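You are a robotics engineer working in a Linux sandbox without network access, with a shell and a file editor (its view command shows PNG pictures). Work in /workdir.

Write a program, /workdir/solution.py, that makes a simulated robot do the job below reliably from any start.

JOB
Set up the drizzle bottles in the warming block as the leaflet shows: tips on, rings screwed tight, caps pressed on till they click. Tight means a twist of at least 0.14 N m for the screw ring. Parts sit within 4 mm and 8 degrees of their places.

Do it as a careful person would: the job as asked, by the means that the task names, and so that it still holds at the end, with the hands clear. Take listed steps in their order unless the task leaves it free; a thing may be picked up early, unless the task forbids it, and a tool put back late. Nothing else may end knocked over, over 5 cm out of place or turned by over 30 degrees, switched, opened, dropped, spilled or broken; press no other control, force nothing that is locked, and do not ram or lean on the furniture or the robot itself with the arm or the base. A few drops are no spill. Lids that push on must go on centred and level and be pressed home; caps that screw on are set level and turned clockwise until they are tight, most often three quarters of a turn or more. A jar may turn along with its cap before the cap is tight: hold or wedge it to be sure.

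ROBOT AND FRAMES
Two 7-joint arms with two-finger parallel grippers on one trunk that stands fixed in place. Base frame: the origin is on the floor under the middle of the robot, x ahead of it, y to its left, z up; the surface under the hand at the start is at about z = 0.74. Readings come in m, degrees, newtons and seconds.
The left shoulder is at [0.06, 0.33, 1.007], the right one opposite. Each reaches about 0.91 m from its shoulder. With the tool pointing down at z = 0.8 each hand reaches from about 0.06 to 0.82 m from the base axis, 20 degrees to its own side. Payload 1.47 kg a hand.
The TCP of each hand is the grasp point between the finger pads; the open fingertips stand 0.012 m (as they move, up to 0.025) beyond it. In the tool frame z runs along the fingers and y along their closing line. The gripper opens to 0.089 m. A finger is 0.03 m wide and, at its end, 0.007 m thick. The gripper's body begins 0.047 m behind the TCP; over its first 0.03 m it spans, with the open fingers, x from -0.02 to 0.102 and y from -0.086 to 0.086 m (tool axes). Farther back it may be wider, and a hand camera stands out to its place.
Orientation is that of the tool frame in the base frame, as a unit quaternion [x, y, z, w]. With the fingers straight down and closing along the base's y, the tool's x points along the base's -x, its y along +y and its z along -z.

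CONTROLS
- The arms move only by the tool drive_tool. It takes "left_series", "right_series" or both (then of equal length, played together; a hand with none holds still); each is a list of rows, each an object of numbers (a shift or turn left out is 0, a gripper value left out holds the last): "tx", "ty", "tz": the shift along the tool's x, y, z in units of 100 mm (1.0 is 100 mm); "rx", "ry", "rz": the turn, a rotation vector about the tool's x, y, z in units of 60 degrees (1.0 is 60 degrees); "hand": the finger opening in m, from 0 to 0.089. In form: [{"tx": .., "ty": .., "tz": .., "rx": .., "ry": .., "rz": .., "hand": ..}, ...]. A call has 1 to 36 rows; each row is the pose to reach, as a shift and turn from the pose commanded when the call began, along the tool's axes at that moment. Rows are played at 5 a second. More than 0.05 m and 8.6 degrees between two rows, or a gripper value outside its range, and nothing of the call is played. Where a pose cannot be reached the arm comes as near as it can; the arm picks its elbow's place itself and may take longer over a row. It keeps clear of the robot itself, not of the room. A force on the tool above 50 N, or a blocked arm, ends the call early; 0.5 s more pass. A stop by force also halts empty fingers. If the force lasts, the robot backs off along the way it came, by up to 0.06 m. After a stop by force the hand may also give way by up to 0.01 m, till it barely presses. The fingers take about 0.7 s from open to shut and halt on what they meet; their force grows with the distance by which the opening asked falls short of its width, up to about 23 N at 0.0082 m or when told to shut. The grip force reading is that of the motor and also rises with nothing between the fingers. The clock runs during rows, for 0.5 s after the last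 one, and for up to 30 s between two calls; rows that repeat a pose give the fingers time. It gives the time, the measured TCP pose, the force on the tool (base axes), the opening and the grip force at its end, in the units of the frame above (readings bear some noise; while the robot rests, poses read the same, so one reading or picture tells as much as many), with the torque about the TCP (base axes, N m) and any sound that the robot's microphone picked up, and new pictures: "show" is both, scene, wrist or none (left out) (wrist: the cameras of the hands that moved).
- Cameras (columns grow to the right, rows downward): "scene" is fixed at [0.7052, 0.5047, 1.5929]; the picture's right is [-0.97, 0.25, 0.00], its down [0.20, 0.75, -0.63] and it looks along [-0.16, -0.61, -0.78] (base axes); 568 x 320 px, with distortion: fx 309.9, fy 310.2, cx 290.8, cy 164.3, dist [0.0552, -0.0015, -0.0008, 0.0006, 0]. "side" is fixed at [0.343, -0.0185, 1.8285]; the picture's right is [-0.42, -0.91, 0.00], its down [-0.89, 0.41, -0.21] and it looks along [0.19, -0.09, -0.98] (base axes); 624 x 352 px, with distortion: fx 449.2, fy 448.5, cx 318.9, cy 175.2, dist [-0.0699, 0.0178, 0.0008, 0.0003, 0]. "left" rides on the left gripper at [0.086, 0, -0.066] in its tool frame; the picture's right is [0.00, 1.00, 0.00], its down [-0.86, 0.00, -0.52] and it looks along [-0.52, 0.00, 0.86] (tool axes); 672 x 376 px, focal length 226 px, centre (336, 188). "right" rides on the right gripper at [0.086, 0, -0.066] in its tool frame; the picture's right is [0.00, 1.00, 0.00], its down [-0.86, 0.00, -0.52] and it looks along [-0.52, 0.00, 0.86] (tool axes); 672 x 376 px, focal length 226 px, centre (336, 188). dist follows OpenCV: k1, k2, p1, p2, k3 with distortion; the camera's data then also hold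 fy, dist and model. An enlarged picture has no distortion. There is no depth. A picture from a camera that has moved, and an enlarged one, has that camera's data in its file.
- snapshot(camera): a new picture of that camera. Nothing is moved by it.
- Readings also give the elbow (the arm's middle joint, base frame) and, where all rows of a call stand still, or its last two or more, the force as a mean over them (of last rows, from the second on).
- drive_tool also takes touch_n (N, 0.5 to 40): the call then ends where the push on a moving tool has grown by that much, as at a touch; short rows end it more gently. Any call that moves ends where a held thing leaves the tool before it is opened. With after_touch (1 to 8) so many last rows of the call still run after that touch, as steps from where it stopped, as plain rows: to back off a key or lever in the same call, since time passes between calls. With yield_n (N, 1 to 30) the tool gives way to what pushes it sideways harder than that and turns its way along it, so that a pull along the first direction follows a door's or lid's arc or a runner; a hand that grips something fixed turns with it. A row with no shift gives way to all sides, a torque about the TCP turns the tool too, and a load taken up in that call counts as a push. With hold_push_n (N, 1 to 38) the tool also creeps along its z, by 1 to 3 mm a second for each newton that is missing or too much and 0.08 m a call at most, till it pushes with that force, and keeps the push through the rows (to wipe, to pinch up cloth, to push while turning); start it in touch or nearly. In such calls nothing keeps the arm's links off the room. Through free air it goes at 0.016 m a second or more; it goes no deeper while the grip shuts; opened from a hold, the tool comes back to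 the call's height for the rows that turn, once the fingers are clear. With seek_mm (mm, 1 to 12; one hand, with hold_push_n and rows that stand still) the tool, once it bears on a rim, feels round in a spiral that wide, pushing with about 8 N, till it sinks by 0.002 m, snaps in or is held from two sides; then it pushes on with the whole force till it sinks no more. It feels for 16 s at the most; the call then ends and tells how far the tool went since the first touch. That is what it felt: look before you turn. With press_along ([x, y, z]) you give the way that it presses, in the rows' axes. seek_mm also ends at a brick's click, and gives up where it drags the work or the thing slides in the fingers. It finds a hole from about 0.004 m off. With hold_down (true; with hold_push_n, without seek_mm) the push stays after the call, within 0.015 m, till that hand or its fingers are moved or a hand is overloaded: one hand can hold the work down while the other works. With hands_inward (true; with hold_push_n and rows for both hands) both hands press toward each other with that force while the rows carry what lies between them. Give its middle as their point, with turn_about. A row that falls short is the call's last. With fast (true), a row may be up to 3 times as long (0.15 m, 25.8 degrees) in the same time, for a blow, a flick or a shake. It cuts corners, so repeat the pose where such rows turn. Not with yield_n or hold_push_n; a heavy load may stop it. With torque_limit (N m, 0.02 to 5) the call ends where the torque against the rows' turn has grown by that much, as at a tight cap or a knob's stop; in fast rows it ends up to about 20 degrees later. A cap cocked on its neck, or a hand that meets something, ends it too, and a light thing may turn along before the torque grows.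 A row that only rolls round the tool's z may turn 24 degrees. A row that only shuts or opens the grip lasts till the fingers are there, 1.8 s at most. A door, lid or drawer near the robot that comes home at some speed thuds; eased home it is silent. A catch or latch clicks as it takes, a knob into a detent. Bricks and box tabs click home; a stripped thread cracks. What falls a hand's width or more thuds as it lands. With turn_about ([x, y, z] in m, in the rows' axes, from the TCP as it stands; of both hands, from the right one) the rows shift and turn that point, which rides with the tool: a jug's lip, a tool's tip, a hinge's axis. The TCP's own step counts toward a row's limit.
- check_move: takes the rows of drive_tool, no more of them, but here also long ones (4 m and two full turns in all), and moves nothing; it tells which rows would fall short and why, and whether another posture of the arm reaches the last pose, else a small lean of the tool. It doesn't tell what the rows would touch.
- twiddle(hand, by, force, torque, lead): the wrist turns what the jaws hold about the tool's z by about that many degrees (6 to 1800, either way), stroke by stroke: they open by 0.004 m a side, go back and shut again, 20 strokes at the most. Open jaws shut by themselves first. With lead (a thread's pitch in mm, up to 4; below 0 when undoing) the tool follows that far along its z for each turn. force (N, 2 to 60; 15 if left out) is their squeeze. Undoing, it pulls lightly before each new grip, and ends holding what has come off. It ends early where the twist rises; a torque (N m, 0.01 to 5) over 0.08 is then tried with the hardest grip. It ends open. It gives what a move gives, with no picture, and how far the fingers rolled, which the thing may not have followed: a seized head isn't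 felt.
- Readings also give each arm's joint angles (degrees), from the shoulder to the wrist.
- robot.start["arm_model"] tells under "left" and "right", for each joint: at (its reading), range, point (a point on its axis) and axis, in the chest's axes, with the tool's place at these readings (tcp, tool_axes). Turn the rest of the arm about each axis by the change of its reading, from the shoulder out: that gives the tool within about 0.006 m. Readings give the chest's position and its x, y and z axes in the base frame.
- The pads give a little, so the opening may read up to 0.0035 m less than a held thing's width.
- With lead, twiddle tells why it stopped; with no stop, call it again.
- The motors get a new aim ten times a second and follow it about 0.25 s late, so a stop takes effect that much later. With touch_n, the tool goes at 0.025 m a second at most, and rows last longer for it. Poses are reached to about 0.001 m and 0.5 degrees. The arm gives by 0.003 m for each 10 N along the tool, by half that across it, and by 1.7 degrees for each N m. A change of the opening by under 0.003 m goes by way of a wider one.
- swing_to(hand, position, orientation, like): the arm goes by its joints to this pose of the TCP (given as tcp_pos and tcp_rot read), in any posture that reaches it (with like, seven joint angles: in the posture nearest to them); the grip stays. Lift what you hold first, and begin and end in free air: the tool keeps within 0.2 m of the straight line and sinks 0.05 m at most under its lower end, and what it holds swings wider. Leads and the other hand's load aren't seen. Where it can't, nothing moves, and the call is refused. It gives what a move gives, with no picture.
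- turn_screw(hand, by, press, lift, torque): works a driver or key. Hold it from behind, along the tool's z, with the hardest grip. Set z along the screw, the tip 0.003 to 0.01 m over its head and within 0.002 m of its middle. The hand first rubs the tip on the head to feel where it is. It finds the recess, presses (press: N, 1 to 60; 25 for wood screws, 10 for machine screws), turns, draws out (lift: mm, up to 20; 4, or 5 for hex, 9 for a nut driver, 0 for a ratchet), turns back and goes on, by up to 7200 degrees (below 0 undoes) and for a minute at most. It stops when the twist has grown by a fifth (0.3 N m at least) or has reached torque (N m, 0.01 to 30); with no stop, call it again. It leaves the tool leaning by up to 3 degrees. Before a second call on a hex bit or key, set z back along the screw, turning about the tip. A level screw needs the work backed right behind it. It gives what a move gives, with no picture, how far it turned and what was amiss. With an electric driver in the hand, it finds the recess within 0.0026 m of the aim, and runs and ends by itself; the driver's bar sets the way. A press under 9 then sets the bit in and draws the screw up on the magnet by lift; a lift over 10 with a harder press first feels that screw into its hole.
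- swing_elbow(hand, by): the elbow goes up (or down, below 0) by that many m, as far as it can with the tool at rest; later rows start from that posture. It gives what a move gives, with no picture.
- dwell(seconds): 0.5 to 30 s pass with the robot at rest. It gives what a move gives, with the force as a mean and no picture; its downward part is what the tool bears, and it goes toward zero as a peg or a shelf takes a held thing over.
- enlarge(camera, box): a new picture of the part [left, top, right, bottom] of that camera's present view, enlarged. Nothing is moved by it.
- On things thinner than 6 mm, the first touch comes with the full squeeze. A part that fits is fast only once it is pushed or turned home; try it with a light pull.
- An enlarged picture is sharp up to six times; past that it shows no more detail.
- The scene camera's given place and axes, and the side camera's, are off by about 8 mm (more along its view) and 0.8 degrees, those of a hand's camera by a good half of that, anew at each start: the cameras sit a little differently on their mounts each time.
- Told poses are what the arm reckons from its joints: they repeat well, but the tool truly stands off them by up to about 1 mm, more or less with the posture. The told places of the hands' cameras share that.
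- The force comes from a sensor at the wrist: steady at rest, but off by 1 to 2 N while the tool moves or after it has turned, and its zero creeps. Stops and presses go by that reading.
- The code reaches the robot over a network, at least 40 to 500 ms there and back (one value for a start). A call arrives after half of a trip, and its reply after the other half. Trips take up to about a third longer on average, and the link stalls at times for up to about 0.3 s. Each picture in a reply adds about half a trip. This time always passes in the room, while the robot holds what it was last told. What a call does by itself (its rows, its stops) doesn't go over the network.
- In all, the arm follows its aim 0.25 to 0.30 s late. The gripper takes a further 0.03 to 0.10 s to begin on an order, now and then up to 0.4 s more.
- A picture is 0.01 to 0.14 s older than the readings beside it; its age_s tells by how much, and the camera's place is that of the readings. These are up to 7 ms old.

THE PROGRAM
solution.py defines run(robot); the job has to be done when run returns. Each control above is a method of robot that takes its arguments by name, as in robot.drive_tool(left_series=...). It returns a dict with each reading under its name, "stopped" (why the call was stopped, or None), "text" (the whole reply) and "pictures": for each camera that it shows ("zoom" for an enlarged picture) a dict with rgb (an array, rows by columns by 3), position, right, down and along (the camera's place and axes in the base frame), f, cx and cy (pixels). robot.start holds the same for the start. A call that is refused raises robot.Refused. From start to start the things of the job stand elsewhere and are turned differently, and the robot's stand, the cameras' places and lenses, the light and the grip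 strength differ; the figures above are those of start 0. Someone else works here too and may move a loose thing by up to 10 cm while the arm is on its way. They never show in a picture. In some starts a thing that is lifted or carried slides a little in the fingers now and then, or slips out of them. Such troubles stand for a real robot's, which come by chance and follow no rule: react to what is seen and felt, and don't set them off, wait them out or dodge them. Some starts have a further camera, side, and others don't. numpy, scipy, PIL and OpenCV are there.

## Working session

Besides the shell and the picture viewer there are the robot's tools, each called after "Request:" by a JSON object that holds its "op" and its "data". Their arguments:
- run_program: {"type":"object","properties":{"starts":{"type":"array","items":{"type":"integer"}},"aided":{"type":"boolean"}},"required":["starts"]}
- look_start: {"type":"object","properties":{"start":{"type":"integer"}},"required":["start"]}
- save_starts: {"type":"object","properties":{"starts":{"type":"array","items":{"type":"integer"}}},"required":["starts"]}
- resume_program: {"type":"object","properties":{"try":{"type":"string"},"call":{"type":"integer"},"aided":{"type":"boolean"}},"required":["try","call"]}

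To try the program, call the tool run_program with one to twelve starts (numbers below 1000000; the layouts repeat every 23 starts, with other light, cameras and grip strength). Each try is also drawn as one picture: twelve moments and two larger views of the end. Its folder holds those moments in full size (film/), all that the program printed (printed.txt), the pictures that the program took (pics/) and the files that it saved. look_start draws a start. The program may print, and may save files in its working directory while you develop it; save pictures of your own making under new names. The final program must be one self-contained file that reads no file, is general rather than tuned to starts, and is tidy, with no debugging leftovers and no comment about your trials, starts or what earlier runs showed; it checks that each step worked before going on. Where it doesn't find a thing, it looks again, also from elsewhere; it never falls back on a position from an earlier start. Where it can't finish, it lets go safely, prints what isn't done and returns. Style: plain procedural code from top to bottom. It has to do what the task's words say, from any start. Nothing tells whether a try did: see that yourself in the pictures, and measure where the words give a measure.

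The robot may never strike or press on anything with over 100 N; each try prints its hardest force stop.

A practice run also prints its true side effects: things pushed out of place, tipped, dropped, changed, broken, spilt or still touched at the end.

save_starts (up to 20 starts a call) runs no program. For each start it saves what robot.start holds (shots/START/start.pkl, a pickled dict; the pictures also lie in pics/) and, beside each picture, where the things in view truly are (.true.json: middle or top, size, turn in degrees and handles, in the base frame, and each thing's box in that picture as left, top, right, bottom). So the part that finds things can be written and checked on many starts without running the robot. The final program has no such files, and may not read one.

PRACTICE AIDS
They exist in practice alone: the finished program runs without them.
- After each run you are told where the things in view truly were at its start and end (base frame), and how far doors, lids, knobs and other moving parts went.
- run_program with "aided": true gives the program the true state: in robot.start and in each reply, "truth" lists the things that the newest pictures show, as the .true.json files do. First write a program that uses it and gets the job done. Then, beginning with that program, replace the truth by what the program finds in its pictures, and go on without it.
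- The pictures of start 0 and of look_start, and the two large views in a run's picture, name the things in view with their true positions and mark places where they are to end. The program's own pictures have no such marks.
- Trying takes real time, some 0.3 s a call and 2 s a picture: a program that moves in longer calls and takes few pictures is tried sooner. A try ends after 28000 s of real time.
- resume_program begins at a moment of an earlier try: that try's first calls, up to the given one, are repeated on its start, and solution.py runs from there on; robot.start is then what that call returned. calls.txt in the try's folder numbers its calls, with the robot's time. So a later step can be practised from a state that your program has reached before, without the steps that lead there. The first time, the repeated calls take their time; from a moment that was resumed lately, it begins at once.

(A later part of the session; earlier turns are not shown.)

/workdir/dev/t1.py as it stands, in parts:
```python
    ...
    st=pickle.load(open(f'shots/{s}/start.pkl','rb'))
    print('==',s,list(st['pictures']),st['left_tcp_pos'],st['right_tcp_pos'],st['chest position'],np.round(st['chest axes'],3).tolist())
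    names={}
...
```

View /workdir/dev/m1.png

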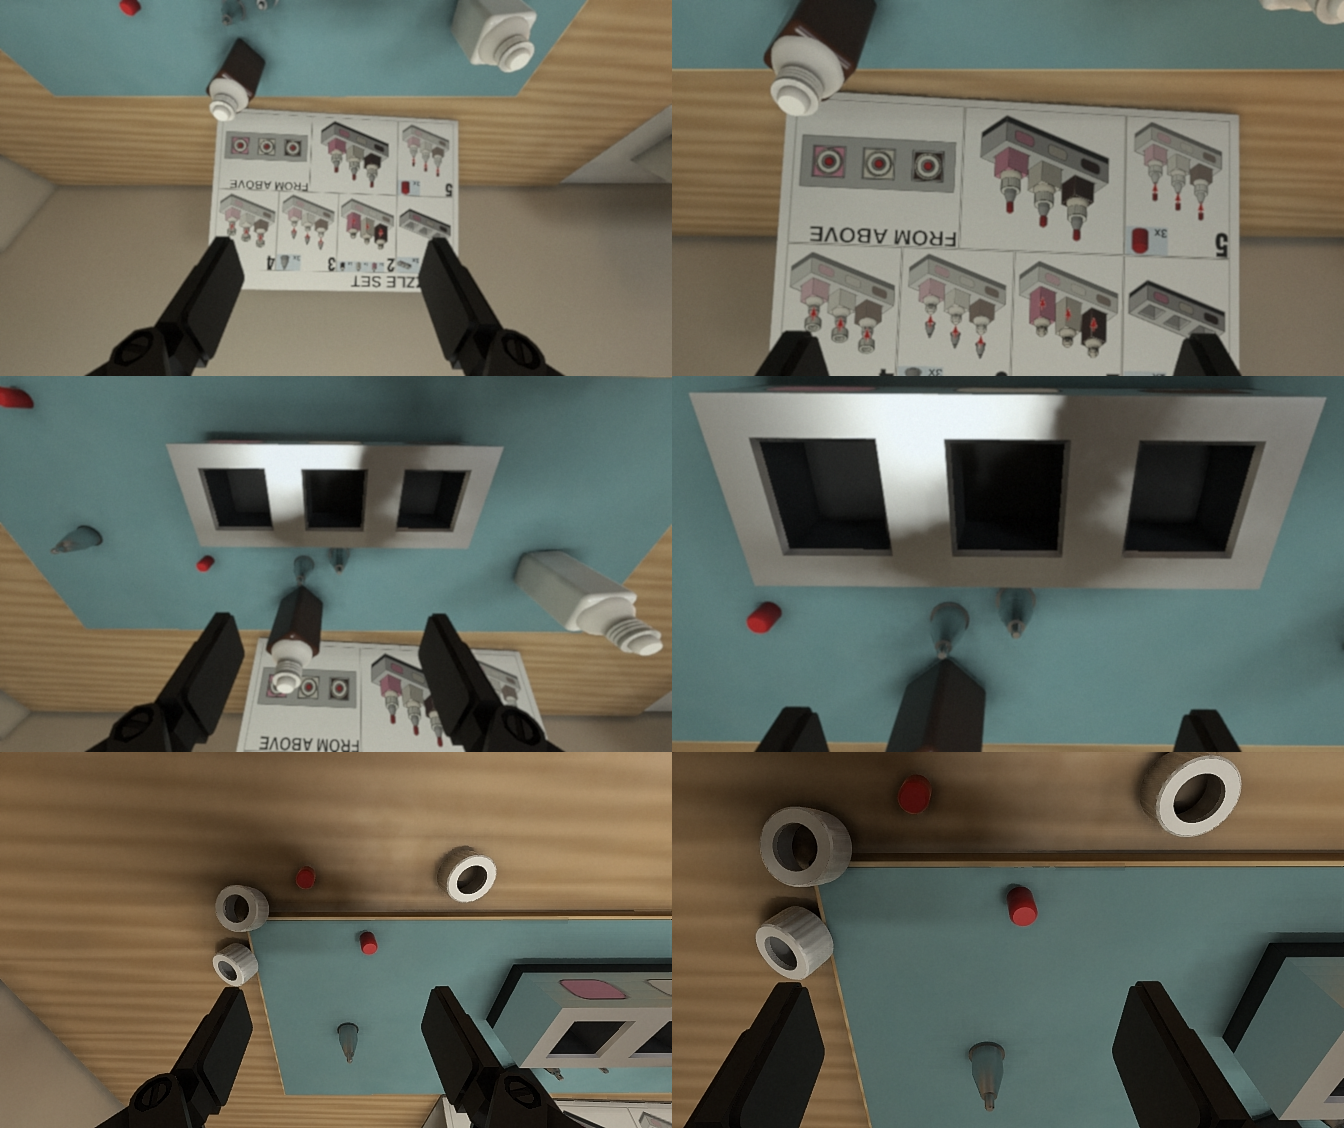

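```bash
cd /workdir; cat > dev/base0.py <<'E'
import numpy as np, cv2, pickle
from scipy.spatial.transform import Rotation as Rot

def save(n,p):
    pickle.dump(p,open(n+'.pkl','wb'))
    cv2.imwrite(n+'.png',p['rgb'][:,:,::-1])
S={}
def pose(h):
    r=S['r']
    return np.array(r[h+'_tcp_pos']),Rot.from_quat(r[h+'_tcp_rot']).as_matrix()

def go(robot,h,p,R,hand=None,step=0.04,**kw):
    p0,R0=pose(h)
    d=R0.T@(np.array(p)-p0); w=Rot.from_matrix(R0.T@R).as_rotvec(degrees=True)
    n=int(max(np.linalg.norm(d)/step,np.linalg.norm(w)/8,0))+1
    rows=[dict(zip(('tx','ty','tz','rx','ry','rz'),map(float,np.r_[d*10*k/n,w/60*k/n]))) for k in range(1,n+1)]
    if hand is not None:
        for r in rows: r['hand']=hand
    S['r']=robot.drive_tool(**{h+'_series':rows},**kw)
    r=S['r']
    print(h,'go',np.round(p,4),'->',r[h+'_tcp_pos'],'F',r[h+'_ft_force'],'open',r[h+'_opening'],r[h+'_gripper_force'],r['stopped'])
    return S['r']
def grip(robot,h,w):
    S['r']=r=robot.drive_tool(**{h+'_series':[{'hand':w}]})
    print(h,'grip',w,r[h+'_opening'],r[h+'_gripper_force'],r[h+'_ft_force'],r['stopped'])
DOWN=np.diag([-1.,1,-1])
def rot(ax,a): return Rot.from_euler(ax,a,degrees=True).as_matrix()
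CAMP=np.array([0.086,0,-0.066]);CAMR=np.array([[0,1,0],[-.856,0,-.517],[-.517,0,.856]])
def zoom(robot,h,pt,half,name):
    p,R=pose(h)
    c=CAMR@(R.T@(np.array(pt)-p)-CAMP)
    f=robot.start['pictures'][h]['f']
    u,v=336+f*c[0]/c[2],188+f*c[1]/c[2]; s=f*half/c[2]
    box=[int(max(0,u-s)),int(max(0,v-s)),int(min(672,u+s)),int(min(376,v+s))]
    z=robot.enlarge(camera=h,box=box)['pictures']['zoom']; print(name,box,z['f'],z['cx'],z['cy'],z['rgb'].shape)
    save(name,z)
E
cat dev/base0.py > solution.py; cat >> solution.py <<'E'
def run(robot):
    S['r']=robot.start
    go(robot,'left',[0.70,0.06,1.05],rot('y',-25)@DOWN)
    zoom(robot,'left',[0.93,0.16,0.93],0.06,'l1')
    zoom(robot,'left',[0.93,-0.02,0.93],0.06,'l2')
    zoom(robot,'left',[0.88,0.15,0.81],0.06,'l3')
    zoom(robot,'left',[0.88,-0.0,0.81],0.06,'l4')
    # bottle side
    go(robot,'left',[0.55,0.10,1.0],DOWN)
    go(robot,'left',[0.58,0.16,0.86],rot('z',38)@rot('y',-45)@DOWN)
    zoom(robot,'left',[0.657,0.222,0.85],0.035,'b1')
    zoom(robot,'left',[0.657,0.222,0.812],0.075,'b2')
    go(robot,'left',[0.55,0.10,1.0],DOWN)
    go(robot,'left',[0.45,0.25,1.05],DOWN)
    go(robot,'right',[0.55,-0.296,0.90],rot('y',-45)@DOWN)
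    go(robot,'right',[0.58,-0.296,0.79],rot('y',-45)@DOWN)
    zoom(robot,'right',[0.621,-0.296,0.772],0.03,'t1')
    zoom(robot,'right',[0.496,-0.282,0.761],0.02,'c1')
    go(robot,'right',[0.55,-0.296,0.90],rot('y',-45)@DOWN)
    go(robot,'right',[0.441,-0.208,0.80],DOWN)
    zoom(robot,'right',[0.441,-0.208,0.75],0.03,'r1')
E
```

```text
(no output)
```

Request:
{"op": "run_program", "data": {"starts": [0]}}

```text
start 0: the program ran to its end; ended at 21 s after 18 calls; force stops 0; side effects: none; picture: runs/004_start0/film.png
truly, at the start (base frame, m): drizzle bottle middle [0.714, -0.063, 0.812], turned -139.0 degrees; piping tip middle [0.621, -0.296, 0.772], turned -59.0 degrees; drizzle bottle middle [0.657, 0.222, 0.812], turned -175.0 degrees; piping tip middle [0.657, -0.057, 0.772], turned -174.0 degrees; drizzle bottle middle [0.433, 0.214, 0.8], turned -107.0 degrees; piping tip middle [0.643, -0.015, 0.772], turned 80.0 degrees; screw ring middle [0.465, -0.386, 0.756], turned 96.0 degrees; tip cap middle [0.652, -0.171, 0.761], turned 104.0 degrees; screw ring middle [0.441, -0.208, 0.75], turned -7.0 degrees; tip cap middle [0.442, -0.334, 0.749], turned -121.0 degrees; screw ring middle [0.522, -0.405, 0.756], turned -11.0 degrees; tip cap middle [0.496, -0.282, 0.761], turned 47.0 degrees; warming block middle [0.565, -0.02, 0.78], turned -90.0 degrees; drizzle set parts board middle [0.625, -0.02, 0.746], turned -90.0 degrees
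truly, at the end (base frame, m): drizzle bottle middle [0.714, -0.063, 0.812], turned -139.0 degrees; piping tip middle [0.621, -0.296, 0.772], turned -59.0 degrees; drizzle bottle middle [0.657, 0.222, 0.812], turned -175.0 degrees; piping tip middle [0.657, -0.057, 0.772], turned -174.0 degrees; drizzle bottle middle [0.433, 0.214, 0.8], turned -107.0 degrees; piping tip middle [0.643, -0.015, 0.772], turned 80.0 degrees; screw ring middle [0.465, -0.386, 0.756], turned 96.0 degrees; tip cap middle [0.652, -0.171, 0.761], turned 104.0 degrees; screw ring middle [0.441, -0.208, 0.75], turned -7.0 degrees; tip cap middle [0.442, -0.334, 0.749], turned -121.0 degrees; screw ring middle [0.522, -0.405, 0.756], turned -11.0 degrees; tip cap middle [0.496, -0.282, 0.761], turned 47.0 degrees; warming block middle [0.565, -0.02, 0.78], turned -90.0 degrees; drizzle set parts board middle [0.625, -0.02, 0.746], turned -90.0 degrees
left go [0.7  0.06 1.05] -> [0.7003, 0.0599, 1.0503] F [0.0, -0.6, 0.2] open 0.0889 0.2 None
l1 [361, 193, 437, 268] 1134.2 20.2 -25.1 (376, 672, 3)
l2 [248, 192, 323, 268] 1119.3 585.8 -19.8 (376, 672, 3)
l3 [354, 117, 424, 188] 1198.1 55.3 376.0 (376, 672, 3)
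l4 [265, 117, 336, 188] 1198.1 524.0 376.0 (376, 672, 3)
left go [0.55 0.1  1.  ] -> [0.5497, 0.0999, 0.9998] F [0.0, -0.1, -0.1] open 0.0889 0.0 None
left go [0.58 0.16 0.86] -> [0.5807, 0.1599, 0.8599] F [1.2, -1.8, -0.9] open 0.0889 0.1 None
b1 [298, 208, 377, 288] 1063.3 328.9 -94.0 (376, 672, 3)
b2 [256, 124, 419, 287] 521.9 332.5 147.6 (376, 672, 3)
left go [0.55 0.1  1.  ] -> [0.5498, 0.1005, 1.0002] F [0.2, 0.1, -0.1] open 0.0889 0.1 None
left go [0.45 0.25 1.05] -> [0.4504, 0.2494, 1.0508] F [0.0, -0.1, 0.0] open 0.0889 0.2 None
right go [ 0.55  -0.296  0.9  ] -> [0.5498, -0.296, 0.8996] F [-0.5, -0.1, 0.2] open 0.0889 0.1 None
right go [ 0.58  -0.296  0.79 ] -> [0.5805, -0.2956, 0.7903] F [-0.2, -0.5, 0.4] open 0.0889 0.1 None
t1 [288, 190, 382, 283] 914.7 340.0 -8.1 (376, 672, 3)
c1 [281, 0, 631, 284] 299.5 227.2 248.9 (376, 672, 3)
right go [ 0.55  -0.296  0.9  ] -> [0.5501, -0.2957, 0.8997] F [-0.1, -0.4, 0.2] open 0.0889 0.0 None
right go [ 0.441 -0.208  0.8  ] -> [0.4406, -0.2081, 0.8008] F [0.0, 0.0, 0.1] open 0.0889 0.1 None
r1 [288, 162, 382, 256] 904.9 340.0 104.0 (376, 672, 3)
```

```bash
cd /workdir; cat > dev/mont.py <<'E'
import cv2,numpy as np,sys
def mont(files,cols,out='/workdir/dev/m1.png',scale=1.0,flip=False,crop=None):
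    ims=[cv2.imread(f) if isinstance(f,str) else f for f in files]
    if flip: ims=[i[::-1,::-1] for i in ims]
    if crop: ims=[i[:,crop[0]:crop[1]] for i in ims]
    H=max(i.shape[0] for i in ims);W=max(i.shape[1] for i in ims)
    ims=[cv2.copyMakeBorder(np.ascontiguousarray(i),0,H-i.shape[0],0,W-i.shape[1],0) for i in ims]
    while len(ims)%cols: ims.append(ims[0]*0)
    m=np.vstack([np.hstack(ims[i:i+cols]) for i in range(0,len(ims),cols)])
    if scale!=1: m=cv2.resize(m,None,fx=scale,fy=scale,interpolation=cv2.INTER_AREA if scale<1 else cv2.INTER_CUBIC)
    cv2.imwrite(out,m)
if __name__=='__main__':
    d=sys.argv[1]; mont([d+'/'+n+'.png' for n in sys.argv[3:]],int(sys.argv[2]))
E
python3 -c "
import sys;sys.path.insert(0,'dev')
from mont import *
d='runs/004_start0/'
mont([d+n+'.png' for n in ['l1','l2','l3','l4']],2,flip=True)
mont([d+n+'.png' for n in ['b1','b2','t1','r1']],4,flip=True,crop=(140,530),out='dev/m2.png')
"
```

```text
(no output)
```

View /workdir/dev/m1.png

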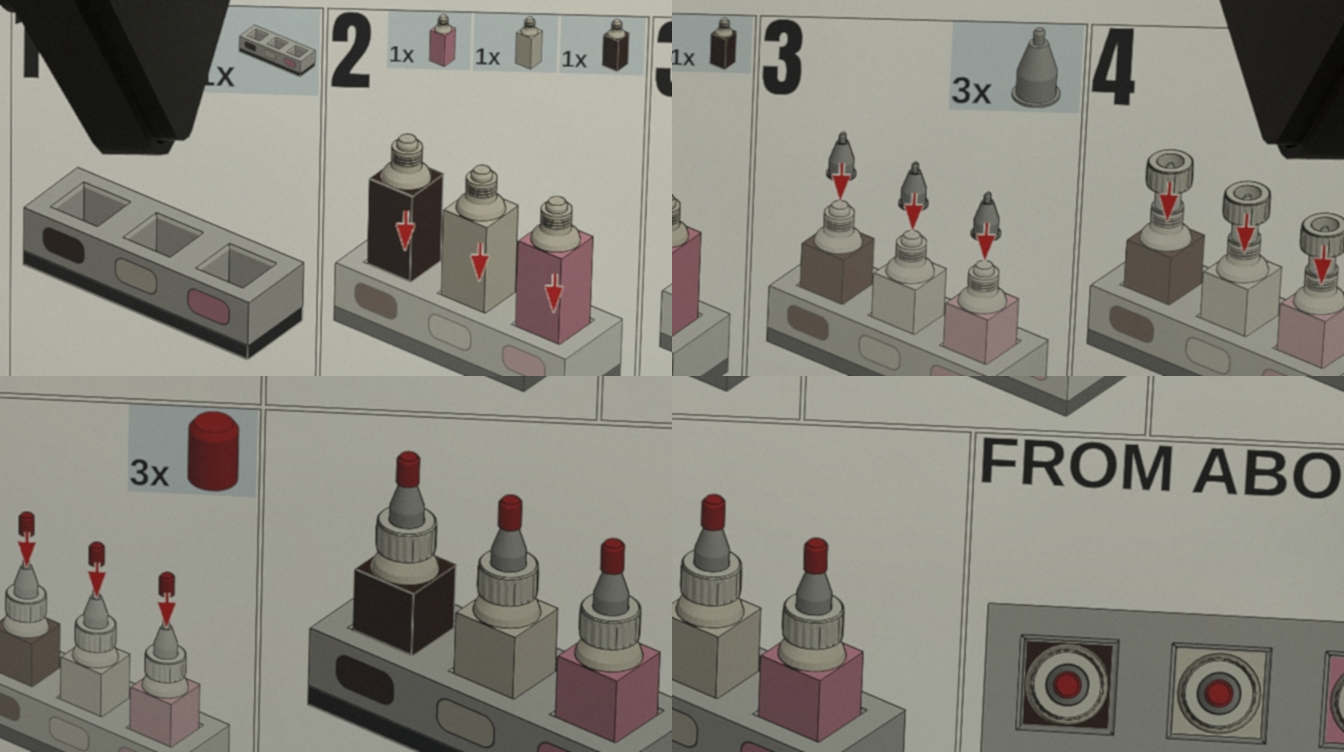

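View /workdir/dev/m2.png

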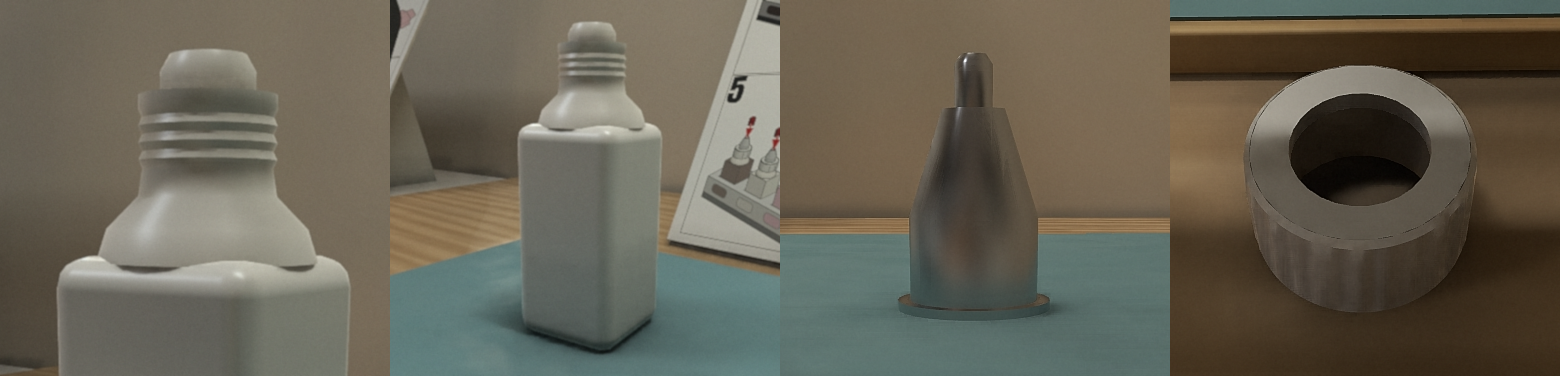

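```bash
cd /workdir; cat > dev/prof.py <<'E'
import pickle,numpy as np,cv2,sys
from mont import mont
def proj(p,X):
    d=np.asarray(X)-p['position']; z=d@p['along']
    return np.stack([p['cx']+p['f']*(d@p['right'])/z,p['cy']+p['f']*(d@p['down'])/z],-1)
def rect(p,c,z0,hw,h,s=12,axis=np.array([0,0,1.])):
    c=np.array([c[0],c[1],z0]); v=c-p['position']; u=np.cross(v,axis); u/=np.linalg.norm(u)
    a,b=np.meshgrid(np.arange(-hw*s,hw*s)/s/1000,np.arange(h*s,-5*s,-1)/s/1000)
    uv=proj(p,c+a[...,None]*u+b[...,None]*axis).astype(np.float32)
    im=cv2.remap(np.ascontiguousarray(p['rgb'][:,:,::-1]),uv[...,0],uv[...,1],cv2.INTER_CUBIC)
    im=cv2.convertScaleAbs(im,alpha=1.6)
    for k in range(0,h,5):
        y=(h-k)*s; cv2.line(im,(0,y),(im.shape[1],y),(0,255,255),1); cv2.putText(im,str(k),(0,y),0,0.4,(0,255,255))
    for k in range(-hw,hw,5):
        x=(k+hw)*s; cv2.line(im,(x,0),(x,im.shape[0]),(255,255,0),1)
    return im
if __name__=='__main__':
    d='runs/004_start0/'
    L=lambda n:pickle.load(open(d+n+'.pkl','rb'))
    mont([rect(L('b1'),[0.657,0.222],0.752+0.075,30,50),rect(L('t1'),[0.621,-0.296],0.752,30,50)],2)
E
PYTHONPATH=dev python3 dev/prof.py
```

```text
Traceback (most recent call last):
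  File "/workdir/dev/prof.py", line 1, in <module>
    import pickle,numpy as np,cv2,sys
ModuleNotFoundError: No module named 'cv2'
```

View /workdir/dev/m1.png

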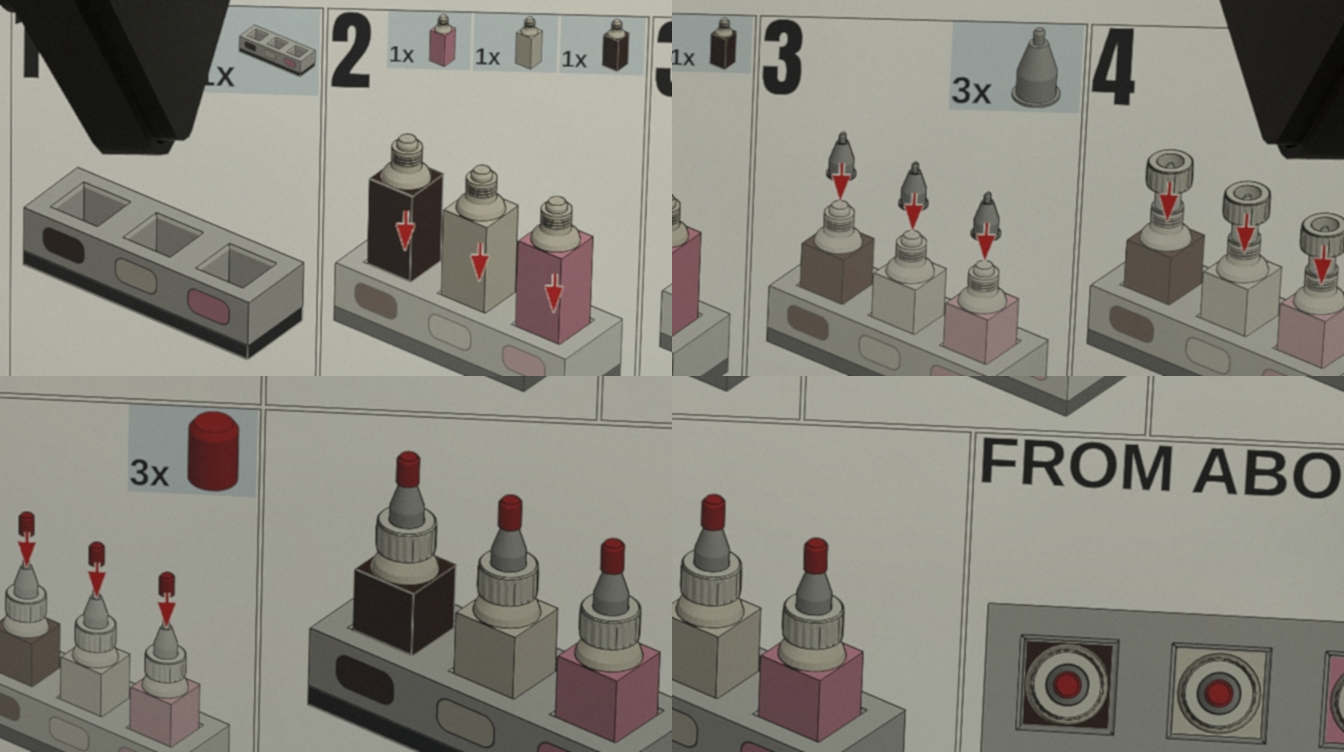

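```bash
cd /workdir; echo $PYTHONPATH; python3 dev/prof.py; which gcc g++ cc
```

```text
which: no g++ in (/usr/local/sbin:/usr/local/bin:/usr/sbin:/usr/bin:/sbin:/bin)
which: no cc in (/usr/local/sbin:/usr/local/bin:/usr/sbin:/usr/bin:/sbin:/bin)
```

View /workdir/dev/m1.png

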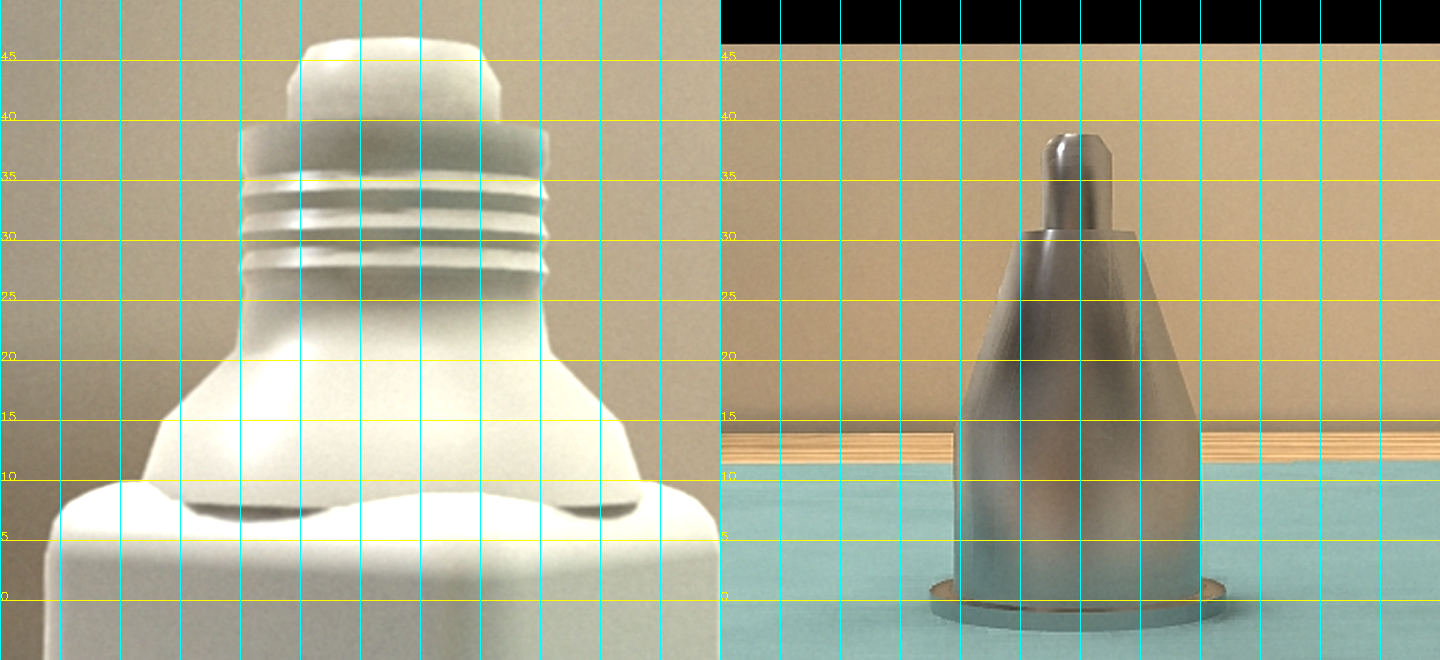

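```bash
cd /workdir; cat >> dev/base0.py <<'E'
def truth(robot,name,near):
    T=robot.snapshot(camera='side')['truth']
    T=T['things'] if isinstance(T,dict) else T
    t=min([t for t in T if name in t['name']],key=lambda t:np.linalg.norm(np.array(t['centre'])[:len(near)]-near))
    print('   TRUTH',t['name'],t['centre'],t['yaw'],t['tilt'],{a:b for a,b in t.items() if a not in('name','centre','size','yaw','tilt','foot_top_z','box')})
    return t
def txt(r):
    print('   |',' | '.join(l for l in r['text'].split('\n') if not l.startswith(('left_','right_','chest'))), [k for k in r if not k.startswith(('left_','right_','chest'))])
E
cat dev/base0.py > solution.py; cat >> solution.py <<'E'
def run(robot):
    S['r']=robot.start
    R=rot('z',5)@DOWN
    go(robot,'left',[0.657,0.222,1.0],R)
    go(robot,'left',[0.657,0.222,0.752+0.085],R,hand=0.07)
    grip(robot,'left',0.0)
    go(robot,'left',[0.657,0.222,1.0],R)
    zoom(robot,'left',[0.657,0.222,0.99],0.06,'bh')
    go(robot,'left',[0.565,-0.02,0.98],DOWN)
    go(robot,'left',[0.565,-0.02,0.90],DOWN)
    truth(robot,'bottle',[0.565,-0.02])
    txt(go(robot,'left',[0.565,-0.02,0.83],DOWN,touch_n=5))
    truth(robot,'bottle',[0.565,-0.02])
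    grip(robot,'left',0.06)
    go(robot,'left',[0.565,-0.02,1.0],DOWN)
    truth(robot,'bottle',[0.565,-0.02])
    go(robot,'left',[0.45,0.25,1.05],DOWN)
    # tip
    h='right'
    go(robot,h,[0.621,-0.296,0.9],DOWN)
    go(robot,h,[0.621,-0.296,0.752+0.029],DOWN,hand=0.05)
    grip(robot,h,0.0)
    go(robot,h,[0.621,-0.296,0.98],DOWN)
    zoom(robot,h,[0.621,-0.296,0.97],0.03,'th')
    go(robot,h,[0.565,-0.02,0.98],DOWN)
    go(robot,h,[0.565,-0.02,0.92],DOWN)
    zoom(robot,h,[0.565,-0.02,0.89],0.04,'th2')
    truth(robot,'tip',[0.565,-0.02])
    txt(go(robot,h,[0.565,-0.02,0.885],DOWN,touch_n=4))
    truth(robot,'tip',[0.565,-0.02])
    grip(robot,h,0.05)
    go(robot,h,[0.565,-0.02,1.0],DOWN)
    truth(robot,'tip',[0.565,-0.02])
    # ring
    go(robot,h,[0.441,-0.208,0.95],DOWN)
    go(robot,h,[0.441,-0.208,0.74+0.027],DOWN,hand=0.06)
    grip(robot,h,0.0)
    go(robot,h,[0.441,-0.208,0.98],DOWN)
    zoom(robot,h,[0.441,-0.208,0.965],0.03,'rh')
    go(robot,h,[0.565,-0.02,0.98],DOWN)
    go(robot,h,[0.565,-0.02,0.94],DOWN)
    txt(go(robot,h,[0.565,-0.02,0.87],DOWN,touch_n=4))
    truth(robot,'ring',[0.565,-0.02])
    S['r']=r=robot.twiddle(hand=h,by=1080,force=20,torque=0.2,lead=3); print(r['text'])
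    truth(robot,'ring',[0.565,-0.02])
    zoom(robot,h,[0.565,-0.02,0.87],0.04,'rh2')
    p,R=pose(h)
    go(robot,h,[0.565,-0.02,1.0],R)
E
```

```text
(no output)
```

Request:
{"op": "run_program", "data": {"starts": [0], "aided": true}}

```text
start 0: the program ran to its end; ended at 112 s after 41 calls; force stops 0; side effects: none; picture: runs/005_start0/film.png
truly, at the start (base frame, m): drizzle bottle middle [0.714, -0.063, 0.812], turned -139.0 degrees; piping tip middle [0.621, -0.296, 0.772], turned -59.0 degrees; drizzle bottle middle [0.657, 0.222, 0.812], turned -175.0 degrees; piping tip middle [0.657, -0.057, 0.772], turned -174.0 degrees; drizzle bottle middle [0.433, 0.214, 0.8], turned -107.0 degrees; piping tip middle [0.643, -0.015, 0.772], turned 80.0 degrees; screw ring middle [0.465, -0.386, 0.756], turned 96.0 degrees; tip cap middle [0.652, -0.171, 0.761], turned 104.0 degrees; screw ring middle [0.441, -0.208, 0.75], turned -7.0 degrees; tip cap middle [0.442, -0.334, 0.749], turned -121.0 degrees; screw ring middle [0.522, -0.405, 0.756], turned -11.0 degrees; tip cap middle [0.496, -0.282, 0.761], turned 47.0 degrees; warming block middle [0.565, -0.02, 0.78], turned -90.0 degrees; drizzle set parts board middle [0.625, -0.02, 0.746], turned -90.0 degrees
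truly, at the end (base frame, m): drizzle bottle middle [0.714, -0.063, 0.812], turned -139.0 degrees; piping tip middle [0.565, -0.02, 0.899], turned -62.0 degrees; drizzle bottle middle [0.565, -0.02, 0.826], turned 177.0 degrees; piping tip middle [0.657, -0.057, 0.772], turned -174.0 degrees; drizzle bottle middle [0.433, 0.214, 0.8], turned -107.0 degrees; piping tip middle [0.643, -0.015, 0.772], turned 80.0 degrees; screw ring middle [0.465, -0.386, 0.756], turned 96.0 degrees; tip cap middle [0.652, -0.171, 0.761], turned 104.0 degrees; screw ring middle [0.565, -0.02, 0.878], turned -176.0 degrees; tip cap middle [0.442, -0.334, 0.749], turned -121.0 degrees; screw ring middle [0.522, -0.405, 0.756], turned -11.0 degrees; tip cap middle [0.496, -0.282, 0.761], turned 47.0 degrees; warming block middle [0.565, -0.02, 0.78], turned -90.0 degrees; drizzle set parts board middle [0.625, -0.02, 0.746], turned -90.0 degrees; drizzle set leaflet middle [0.908, 0.065, 0.873], turned -94.0 degrees
, 0.0, 0.0] None
right go [ 0.565 -0.02   1.   ] -> [0.5647, -0.0198, 1.0002] F [0.2, 0.1, 0.1] open 0.0499 0.1 None
   TRUTH piping tip [0.565, -0.019, 0.899] -59.0 0 {}
right go [ 0.441 -0.208  0.95 ] -> [0.4396, -0.2076, 0.9497] F [0.0, 0.0, 0.3] open 0.0499 0.1 None
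right go [ 0.441 -0.208  0.767] -> [0.441, -0.2089, 0.7671] F [0.2, -0.1, 0.1] open 0.0601 0.2 None
right grip 0.0 0.0356 22.8 [0.1, -0.1, 0.1] None
right go [ 0.441 -0.208  0.98 ] -> [0.4416, -0.2088, 0.9799] F [0.1, 0.1, -0.3] open 0.0356 23.0 None
rh [277, 190, 397, 310] 708.9 332.9 -6.3 (376, 672, 3)
right go [ 0.565 -0.02   0.98 ] -> [0.5635, -0.0184, 0.9812] F [0.1, 0.2, 0.2] open 0.0356 22.8 None
right go [ 0.565 -0.02   0.94 ] -> [0.565, -0.0206, 0.9399] F [0.5, 0.4, 0.2] open 0.0356 22.8 None
right go [ 0.565 -0.02   0.87 ] -> [0.5651, -0.0199, 0.9] F [-0.5, 0.3, 0.7] open 0.0348 22.5 stopped in row 2 (right hand): the force on the tool changed by as much as was asked; the commanded pose now lies on the row's line, as far along as the tool got
   | clock: 48.5 | right joints allow a turn about the tool's z of: [0.0, -350.0] | stopped in row 2 (right hand): the force on the tool changed by as much as was asked; the commanded pose now lies on the row's line, as far along as the tool got ['stopped', 'text', 'clock', "right joints allow a turn about the tool's z of", 'stopped in row 2 (right hand)', 'truth', 'pictures']
   TRUTH screw ring [0.566, -0.021, 0.883] -17.0 0 {}
clock: 109.8
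left_tcp_pos: [0.4499, 0.2498, 1.0501]
left_tcp_rot: [0.002, 1.0, -0.001, 0.0]
left_ft_force: [0.1, 0.1, -0.2]
left_mean force: [0.07, 0.04, -0.12]
left_ft_torque: [-0.03, 0.01, 0.0]
left_opening: 0.0596
left_gripper_force: 0.1
left_joint angles: [11.1, -15.8, 0.4, 119.5, 0.2, 76.2, -168.7]
left_elbow: [0.0309, 0.335, 1.303]
right_tcp_pos: [0.5645, -0.0195, 0.8955]
right_tcp_rot: [-0.171, 0.985, 0.002, 0.006]
right_ft_force: [-0.4, 0.1, 0.3]
right_mean force: [-0.23, 0.07, 0.24]
right_ft_torque: [-0.02, -0.05, 0.0]
right_opening: 0.0532
right_gripper_force: 0.1
right_joint angles: [-95.8, -66.2, 93.0, 88.6, 66.4, 87.3, 157.0]
right_elbow: [0.1389, -0.0681, 1.1229]
chest position: [0.0, 0.0001, 1.0071]
chest axes: [[1.0, 0.0, 0.0], [0.0, 1.0, 0.0], [0.0, 0.0, 1.0]]
fingers rolled: 880.0
strokes: 6
   TRUTH screw ring [0.565, -0.02, 0.878] -176.0 0 {}
rh2 [261, 162, 408, 310] 574.8 339.8 66.1 (376, 672, 3)
right go [ 0.565 -0.02   1.   ] -> [0.5651, -0.0197, 1.0002] F [-0.3, 0.4, 0.4] open 0.0532 0.1 None
```

```bash
cd /workdir; head -32 runs/005_start0/printed.txt | cut -c1-260; python3 -c "
import sys;sys.path.insert(0,'dev')
from mont import *
d='runs/005_start0/'
mont([d+n+'.png' for n in ['bh','th','th2','rh','rh2']],3,crop=(110,560))
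"
```

```text
left go [0.657 0.222 1.   ] -> [0.6573, 0.2221, 1.0] F [-0.2, -0.2, 0.0] open 0.0889 0.2 None
left go [0.657 0.222 0.837] -> [0.6571, 0.2223, 0.8368] F [0.2, -0.3, 0.2] open 0.07 0.1 None
left grip 0.0 0.044 23.2 [0.0, -0.1, 0.0] None
left go [0.657 0.222 1.   ] -> [0.6566, 0.2226, 0.9996] F [0.2, -0.5, -1.7] open 0.044 22.8 None
bh [210, 135, 458, 376] 353.0 339.1 82.7 (376, 672, 3)
left go [ 0.565 -0.02   0.98 ] -> [0.5667, -0.0214, 0.9797] F [0.3, -0.2, -0.9] open 0.044 23.5 None
left go [ 0.565 -0.02   0.9  ] -> [0.5645, -0.0194, 0.899] F [0.0, -0.3, -1.4] open 0.044 22.9 None
   TRUTH drizzle bottle [0.564, -0.019, 0.869] 180.0 1 {}
left go [ 0.565 -0.02   0.83 ] -> [0.5648, -0.0199, 0.8553] F [0.1, 0.4, -0.2] open 0.044 22.7 stopped in row 2 (left hand): the force on the tool changed by as much as was asked; the commanded pose now lies on the row's line, as far along as the tool got
   | clock: 13.7 | left joints allow a turn about the tool's z of: [40.0, -350.0] | stopped in row 2 (left hand): the force on the tool changed by as much as was asked; the commanded pose now lies on the row's line, as far along as the tool got ['stopped', 'te
   TRUTH drizzle bottle [0.565, -0.02, 0.826] 180.0 0 {}
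left grip 0.06 0.0596 0.1 [0.2, 0.1, 0.0] None
left go [ 0.565 -0.02   1.   ] -> [0.5644, -0.0201, 1.0005] F [0.0, 0.0, 0.2] open 0.0596 0.2 None
   TRUTH drizzle bottle [0.564, -0.02, 0.826] 180.0 0 {}
left go [0.45 0.25 1.05] -> [0.4498, 0.2498, 1.0504] F [0.0, 0.1, 0.0] open 0.0596 0.0 None
right go [ 0.621 -0.296  0.9  ] -> [0.6213, -0.2961, 0.8998] F [0.2, 0.1, 0.4] open 0.0889 0.2 None
right go [ 0.621 -0.296  0.781] -> [0.6213, -0.2966, 0.7815] F [0.3, 0.1, 0.1] open 0.0499 0.1 None
right grip 0.0 0.0209 22.8 [0.0, 0.1, 0.1] None
right go [ 0.621 -0.296  0.98 ] -> [0.62, -0.2959, 0.9809] F [-0.1, 0.1, 0.0] open 0.0209 23.1 None
th [274, 197, 397, 320] 691.6 337.5 -27.5 (376, 672, 3)
right go [ 0.565 -0.02   0.98 ] -> [0.566, -0.0218, 0.9796] F [-0.1, 0.1, 0.0] open 0.0209 23.0 None
right go [ 0.565 -0.02   0.92 ] -> [0.5649, -0.0185, 0.9201] F [0.0, -0.1, 0.0] open 0.0209 23.2 None
th2 [262, 159, 404, 302] 594.9 343.9 76.3 (376, 672, 3)
   TRUTH piping tip [0.565, -0.019, 0.911] -60.0 1 {}
right go [ 0.565 -0.02   0.885] -> [0.5647, -0.0185, 0.9077] F [-0.3, -0.3, 0.5] open 0.0209 22.7 stopped in row 1 (right hand): the force on the tool changed by as much as was asked; the commanded pose now lies on the row's line, as far along as the tool got
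   | clock: 32.6 | right joints allow a turn about the tool's z of: [0.0, -350.0] | stopped in row 1 (right hand): the force on the tool changed by as much as was asked; the commanded pose now lies on the row's line, as far along as the tool got ['stopped', 't
   TRUTH piping tip [0.565, -0.019, 0.899] -60.0 0 {}
right grip 0.05 0.0499 0.1 [0.0, 0.0, 0.0] None
right go [ 0.565 -0.02   1.   ] -> [0.5647, -0.0198, 1.0002] F [0.2, 0.1, 0.1] open 0.0499 0.1 None
   TRUTH piping tip [0.565, -0.019, 0.899] -59.0 0 {}
right go [ 0.441 -0.208  0.95 ] -> [0.4396, -0.2076, 0.9497] F [0.0, 0.0, 0.3] open 0.0499 0.1 None
right go [ 0.441 -0.208  0.767] -> [0.441, -0.2089, 0.7671] F [0.2, -0.1, 0.1] open 0.0601 0.2 None
```

View /workdir/dev/m1.png

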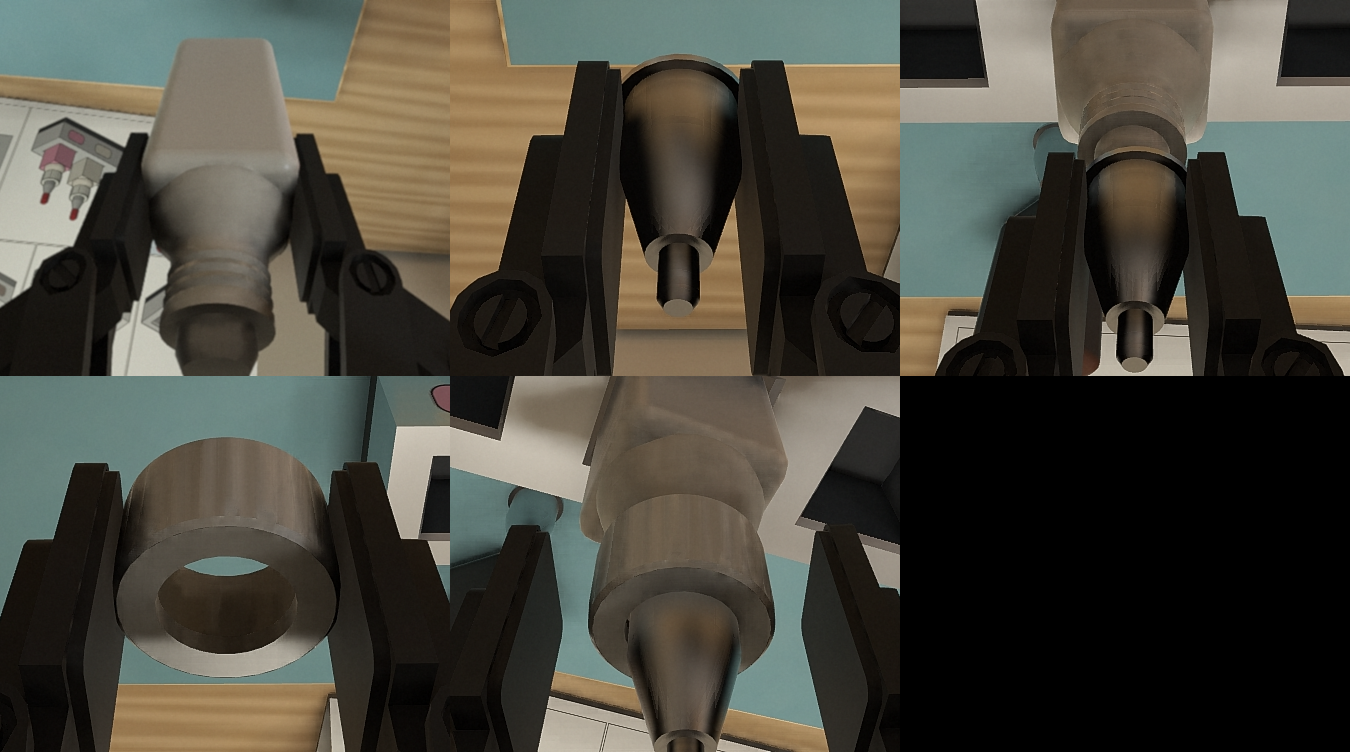

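```bash
cd /workdir; tail -8 runs/005_start0/calls.txt; cat dev/base0.py > solution.py; cat >> solution.py <<'E'
def run(robot):
    S['r']=robot.start
    h='right'
    for k in range(3):
        S['r']=r=robot.twiddle(hand=h,by=720,force=20,torque=0.2,lead=3); txt(r); print(r[h+'_tcp_pos'],r[h+'_ft_torque'],r[h+'_ft_force'])
        truth(robot,'ring',[0.565,-0.02]);truth(robot,'bottle',[0.565,-0.02])
        if r['stopped']: break
    p,R=pose(h)
    go(robot,h,[0.565,-0.02,1.0],R)
    go(robot,h,[0.496,-0.282,0.95],DOWN)
    go(robot,h,[0.496,-0.282,0.752+0.03],DOWN,hand=0.04)
    grip(robot,h,0.0)
    go(robot,h,[0.496,-0.282,0.98],DOWN)
    go(robot,h,[0.565,-0.02,0.98],DOWN)
    go(robot,h,[0.565,-0.02,0.955],DOWN)
    go(robot,h,[0.565,-0.02,0.955],DOWN)
    save('ch',robot.enlarge(camera=h,box=[286,180,386,290])['pictures']['zoom'])
    truth(robot,'cap',[0.565,-0.02])
    txt(go(robot,h,[0.565,-0.02,0.93],DOWN,touch_n=3))
    truth(robot,'cap',[0.565,-0.02])
    S['r']=r=robot.drive_tool(right_series=[{}]*8,hold_push_n=10);txt(r);print(r[h+'_tcp_pos'],r[h+'_ft_force'])
    truth(robot,'cap',[0.565,-0.02])
    S['r']=r=robot.drive_tool(right_series=[{}]*8,hold_push_n=20);txt(r);print(r[h+'_tcp_pos'],r[h+'_ft_force'])
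    truth(robot,'cap',[0.565,-0.02])
    grip(robot,h,0.04)
    save('ch2',robot.enlarge(camera=h,box=[286,180,386,290])['pictures']['zoom'])
    go(robot,h,[0.565,-0.02,1.0],DOWN)
    truth(robot,'cap',[0.565,-0.02])
E
```

```text
34 44.8 s drive_tool
35 45.9 s drive_tool
36 48.5 s drive_tool
37 48.6 s snapshot
38 109.8 s twiddle
39 110.0 s snapshot
40 110.1 s enlarge
41 111.5 s drive_tool
```

Request:
{"op": "resume_program", "data": {"try": "005_start0", "call": 40, "aided": true}}

```text
start 0: the program ran to its end; ended at 208 s after 26 calls; force stops 0; side effects: none; picture: runs/006_start0/film.png
truly, at the start (base frame, m): drizzle bottle middle [0.714, -0.063, 0.812], turned -139.0 degrees; piping tip middle [0.621, -0.296, 0.772], turned -59.0 degrees; drizzle bottle middle [0.657, 0.222, 0.812], turned -175.0 degrees; piping tip middle [0.657, -0.057, 0.772], turned -174.0 degrees; drizzle bottle middle [0.433, 0.214, 0.8], turned -107.0 degrees; piping tip middle [0.643, -0.015, 0.772], turned 80.0 degrees; screw ring middle [0.465, -0.386, 0.756], turned 96.0 degrees; tip cap middle [0.652, -0.171, 0.761], turned 104.0 degrees; screw ring middle [0.441, -0.208, 0.75], turned -7.0 degrees; tip cap middle [0.442, -0.334, 0.749], turned -121.0 degrees; screw ring middle [0.522, -0.405, 0.756], turned -11.0 degrees; tip cap middle [0.496, -0.282, 0.761], turned 47.0 degrees; warming block middle [0.565, -0.02, 0.78], turned -90.0 degrees; drizzle set parts board middle [0.625, -0.02, 0.746], turned -90.0 degrees
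truly, at the end (base frame, m): drizzle bottle middle [0.714, -0.063, 0.812], turned -139.0 degrees; piping tip middle [0.565, -0.02, 0.899], turned -59.0 degrees; drizzle bottle middle [0.565, -0.02, 0.826], turned -179.0 degrees; piping tip middle [0.657, -0.057, 0.772], turned -174.0 degrees; drizzle bottle middle [0.433, 0.214, 0.8], turned -107.0 degrees; piping tip middle [0.643, -0.015, 0.772], turned 80.0 degrees; screw ring middle [0.465, -0.386, 0.756], turned 96.0 degrees; tip cap middle [0.652, -0.171, 0.761], turned 104.0 degrees; screw ring middle [0.565, -0.02, 0.874], turned 164.0 degrees; tip cap middle [0.442, -0.334, 0.749], turned -121.0 degrees; screw ring middle [0.522, -0.405, 0.756], turned -11.0 degrees; tip cap middle [0.565, -0.02, 0.92], turned 47.0 degrees; warming block middle [0.565, -0.02, 0.78], turned -90.0 degrees; drizzle set parts board middle [0.625, -0.02, 0.746], turned -90.0 degrees; drizzle set leaflet middle [0.908, 0.065, 0.873], turned -94.0 degrees
 'clock', 'fingers rolled', 'strokes', 'truth', 'pictures']
[0.5642, -0.0191, 0.8928] [-0.11, -0.03, 0.01] [-0.3, 0.7, 1.1]
   TRUTH screw ring [0.565, -0.019, 0.874] 164.0 0 {}
   TRUTH drizzle bottle [0.565, -0.019, 0.826] -179.0 0 {}
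right go [ 0.565 -0.02   1.   ] -> [0.5652, -0.0199, 1.0007] F [-0.4, 0.8, 0.8] open 0.0524 0.1 None
right go [ 0.496 -0.282  0.95 ] -> [0.4955, -0.2822, 0.9501] F [0.0, 0.3, -0.3] open 0.0524 0.0 None
right go [ 0.496 -0.282  0.782] -> [0.496, -0.2821, 0.7817] F [0.0, 0.2, 0.0] open 0.0405 0.1 None
right grip 0.0 0.0143 23.2 [-0.3, 0.0, 0.1] None
right go [ 0.496 -0.282  0.98 ] -> [0.4951, -0.2822, 0.9801] F [-0.2, 0.0, -0.4] open 0.0143 22.5 None
right go [ 0.565 -0.02   0.98 ] -> [0.566, -0.0192, 0.9802] F [-0.2, -0.5, 0.2] open 0.0143 22.9 None
right go [ 0.565 -0.02   0.955] -> [0.5654, -0.0205, 0.9551] F [0.5, -0.2, 0.2] open 0.0143 23.2 None
right go [ 0.565 -0.02   0.955] -> [0.5652, -0.0206, 0.9549] F [-0.1, 0.3, 0.2] open 0.0141 22.9 None
   TRUTH tip cap [0.566, -0.021, 0.935] 47.0 3 {}
right go [ 0.565 -0.02   0.93 ] -> [0.5642, -0.0197, 0.9398] F [0.2, 0.4, 0.7] open 0.0141 22.3 stopped in row 1 (right hand): the force on the tool changed by as much as was asked; the commanded pose now lies on the row's line, as far along as the tool got
   | clock: 200.1 | right joints allow a turn about the tool's z of: [0.0, -350.0] | heard: snap | stopped in row 1 (right hand): the force on the tool changed by as much as was asked; the commanded pose now lies on the row's line, as far along as the tool got ['stopped', 'text', 'clock', "right joints allow a turn about the tool's z of", 'heard', 'stopped in row 1 (right hand)', 'truth', 'pictures']
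   TRUTH tip cap [0.565, -0.02, 0.92] 47.0 1 {}
   | clock: 202.5 | right joints allow a turn about the tool's z of: [0.0, -350.0] ['stopped', 'text', 'clock', "right joints allow a turn about the tool's z of", 'truth', 'pictures']
[0.5649, -0.0195, 0.9397] [-1.4, 0.2, 9.2]
   TRUTH tip cap [0.566, -0.02, 0.92] 47.0 0 {}
   | clock: 205.0 | right joints allow a turn about the tool's z of: [0.0, -350.0] ['stopped', 'text', 'clock', "right joints allow a turn about the tool's z of", 'truth', 'pictures']
[0.5654, -0.0195, 0.9374] [-2.4, 0.1, 18.9]
   TRUTH tip cap [0.566, -0.02, 0.92] 47.0 1 {}
right grip 0.04 0.04 0.1 [0.1, -0.1, 0.0] None
right go [ 0.565 -0.02   1.   ] -> [0.5653, -0.0203, 0.987] F [0.0, 0.4, -0.2] open 0.04 0.1 None
   TRUTH tip cap [0.565, -0.02, 0.92] 47.0 0 {}
```

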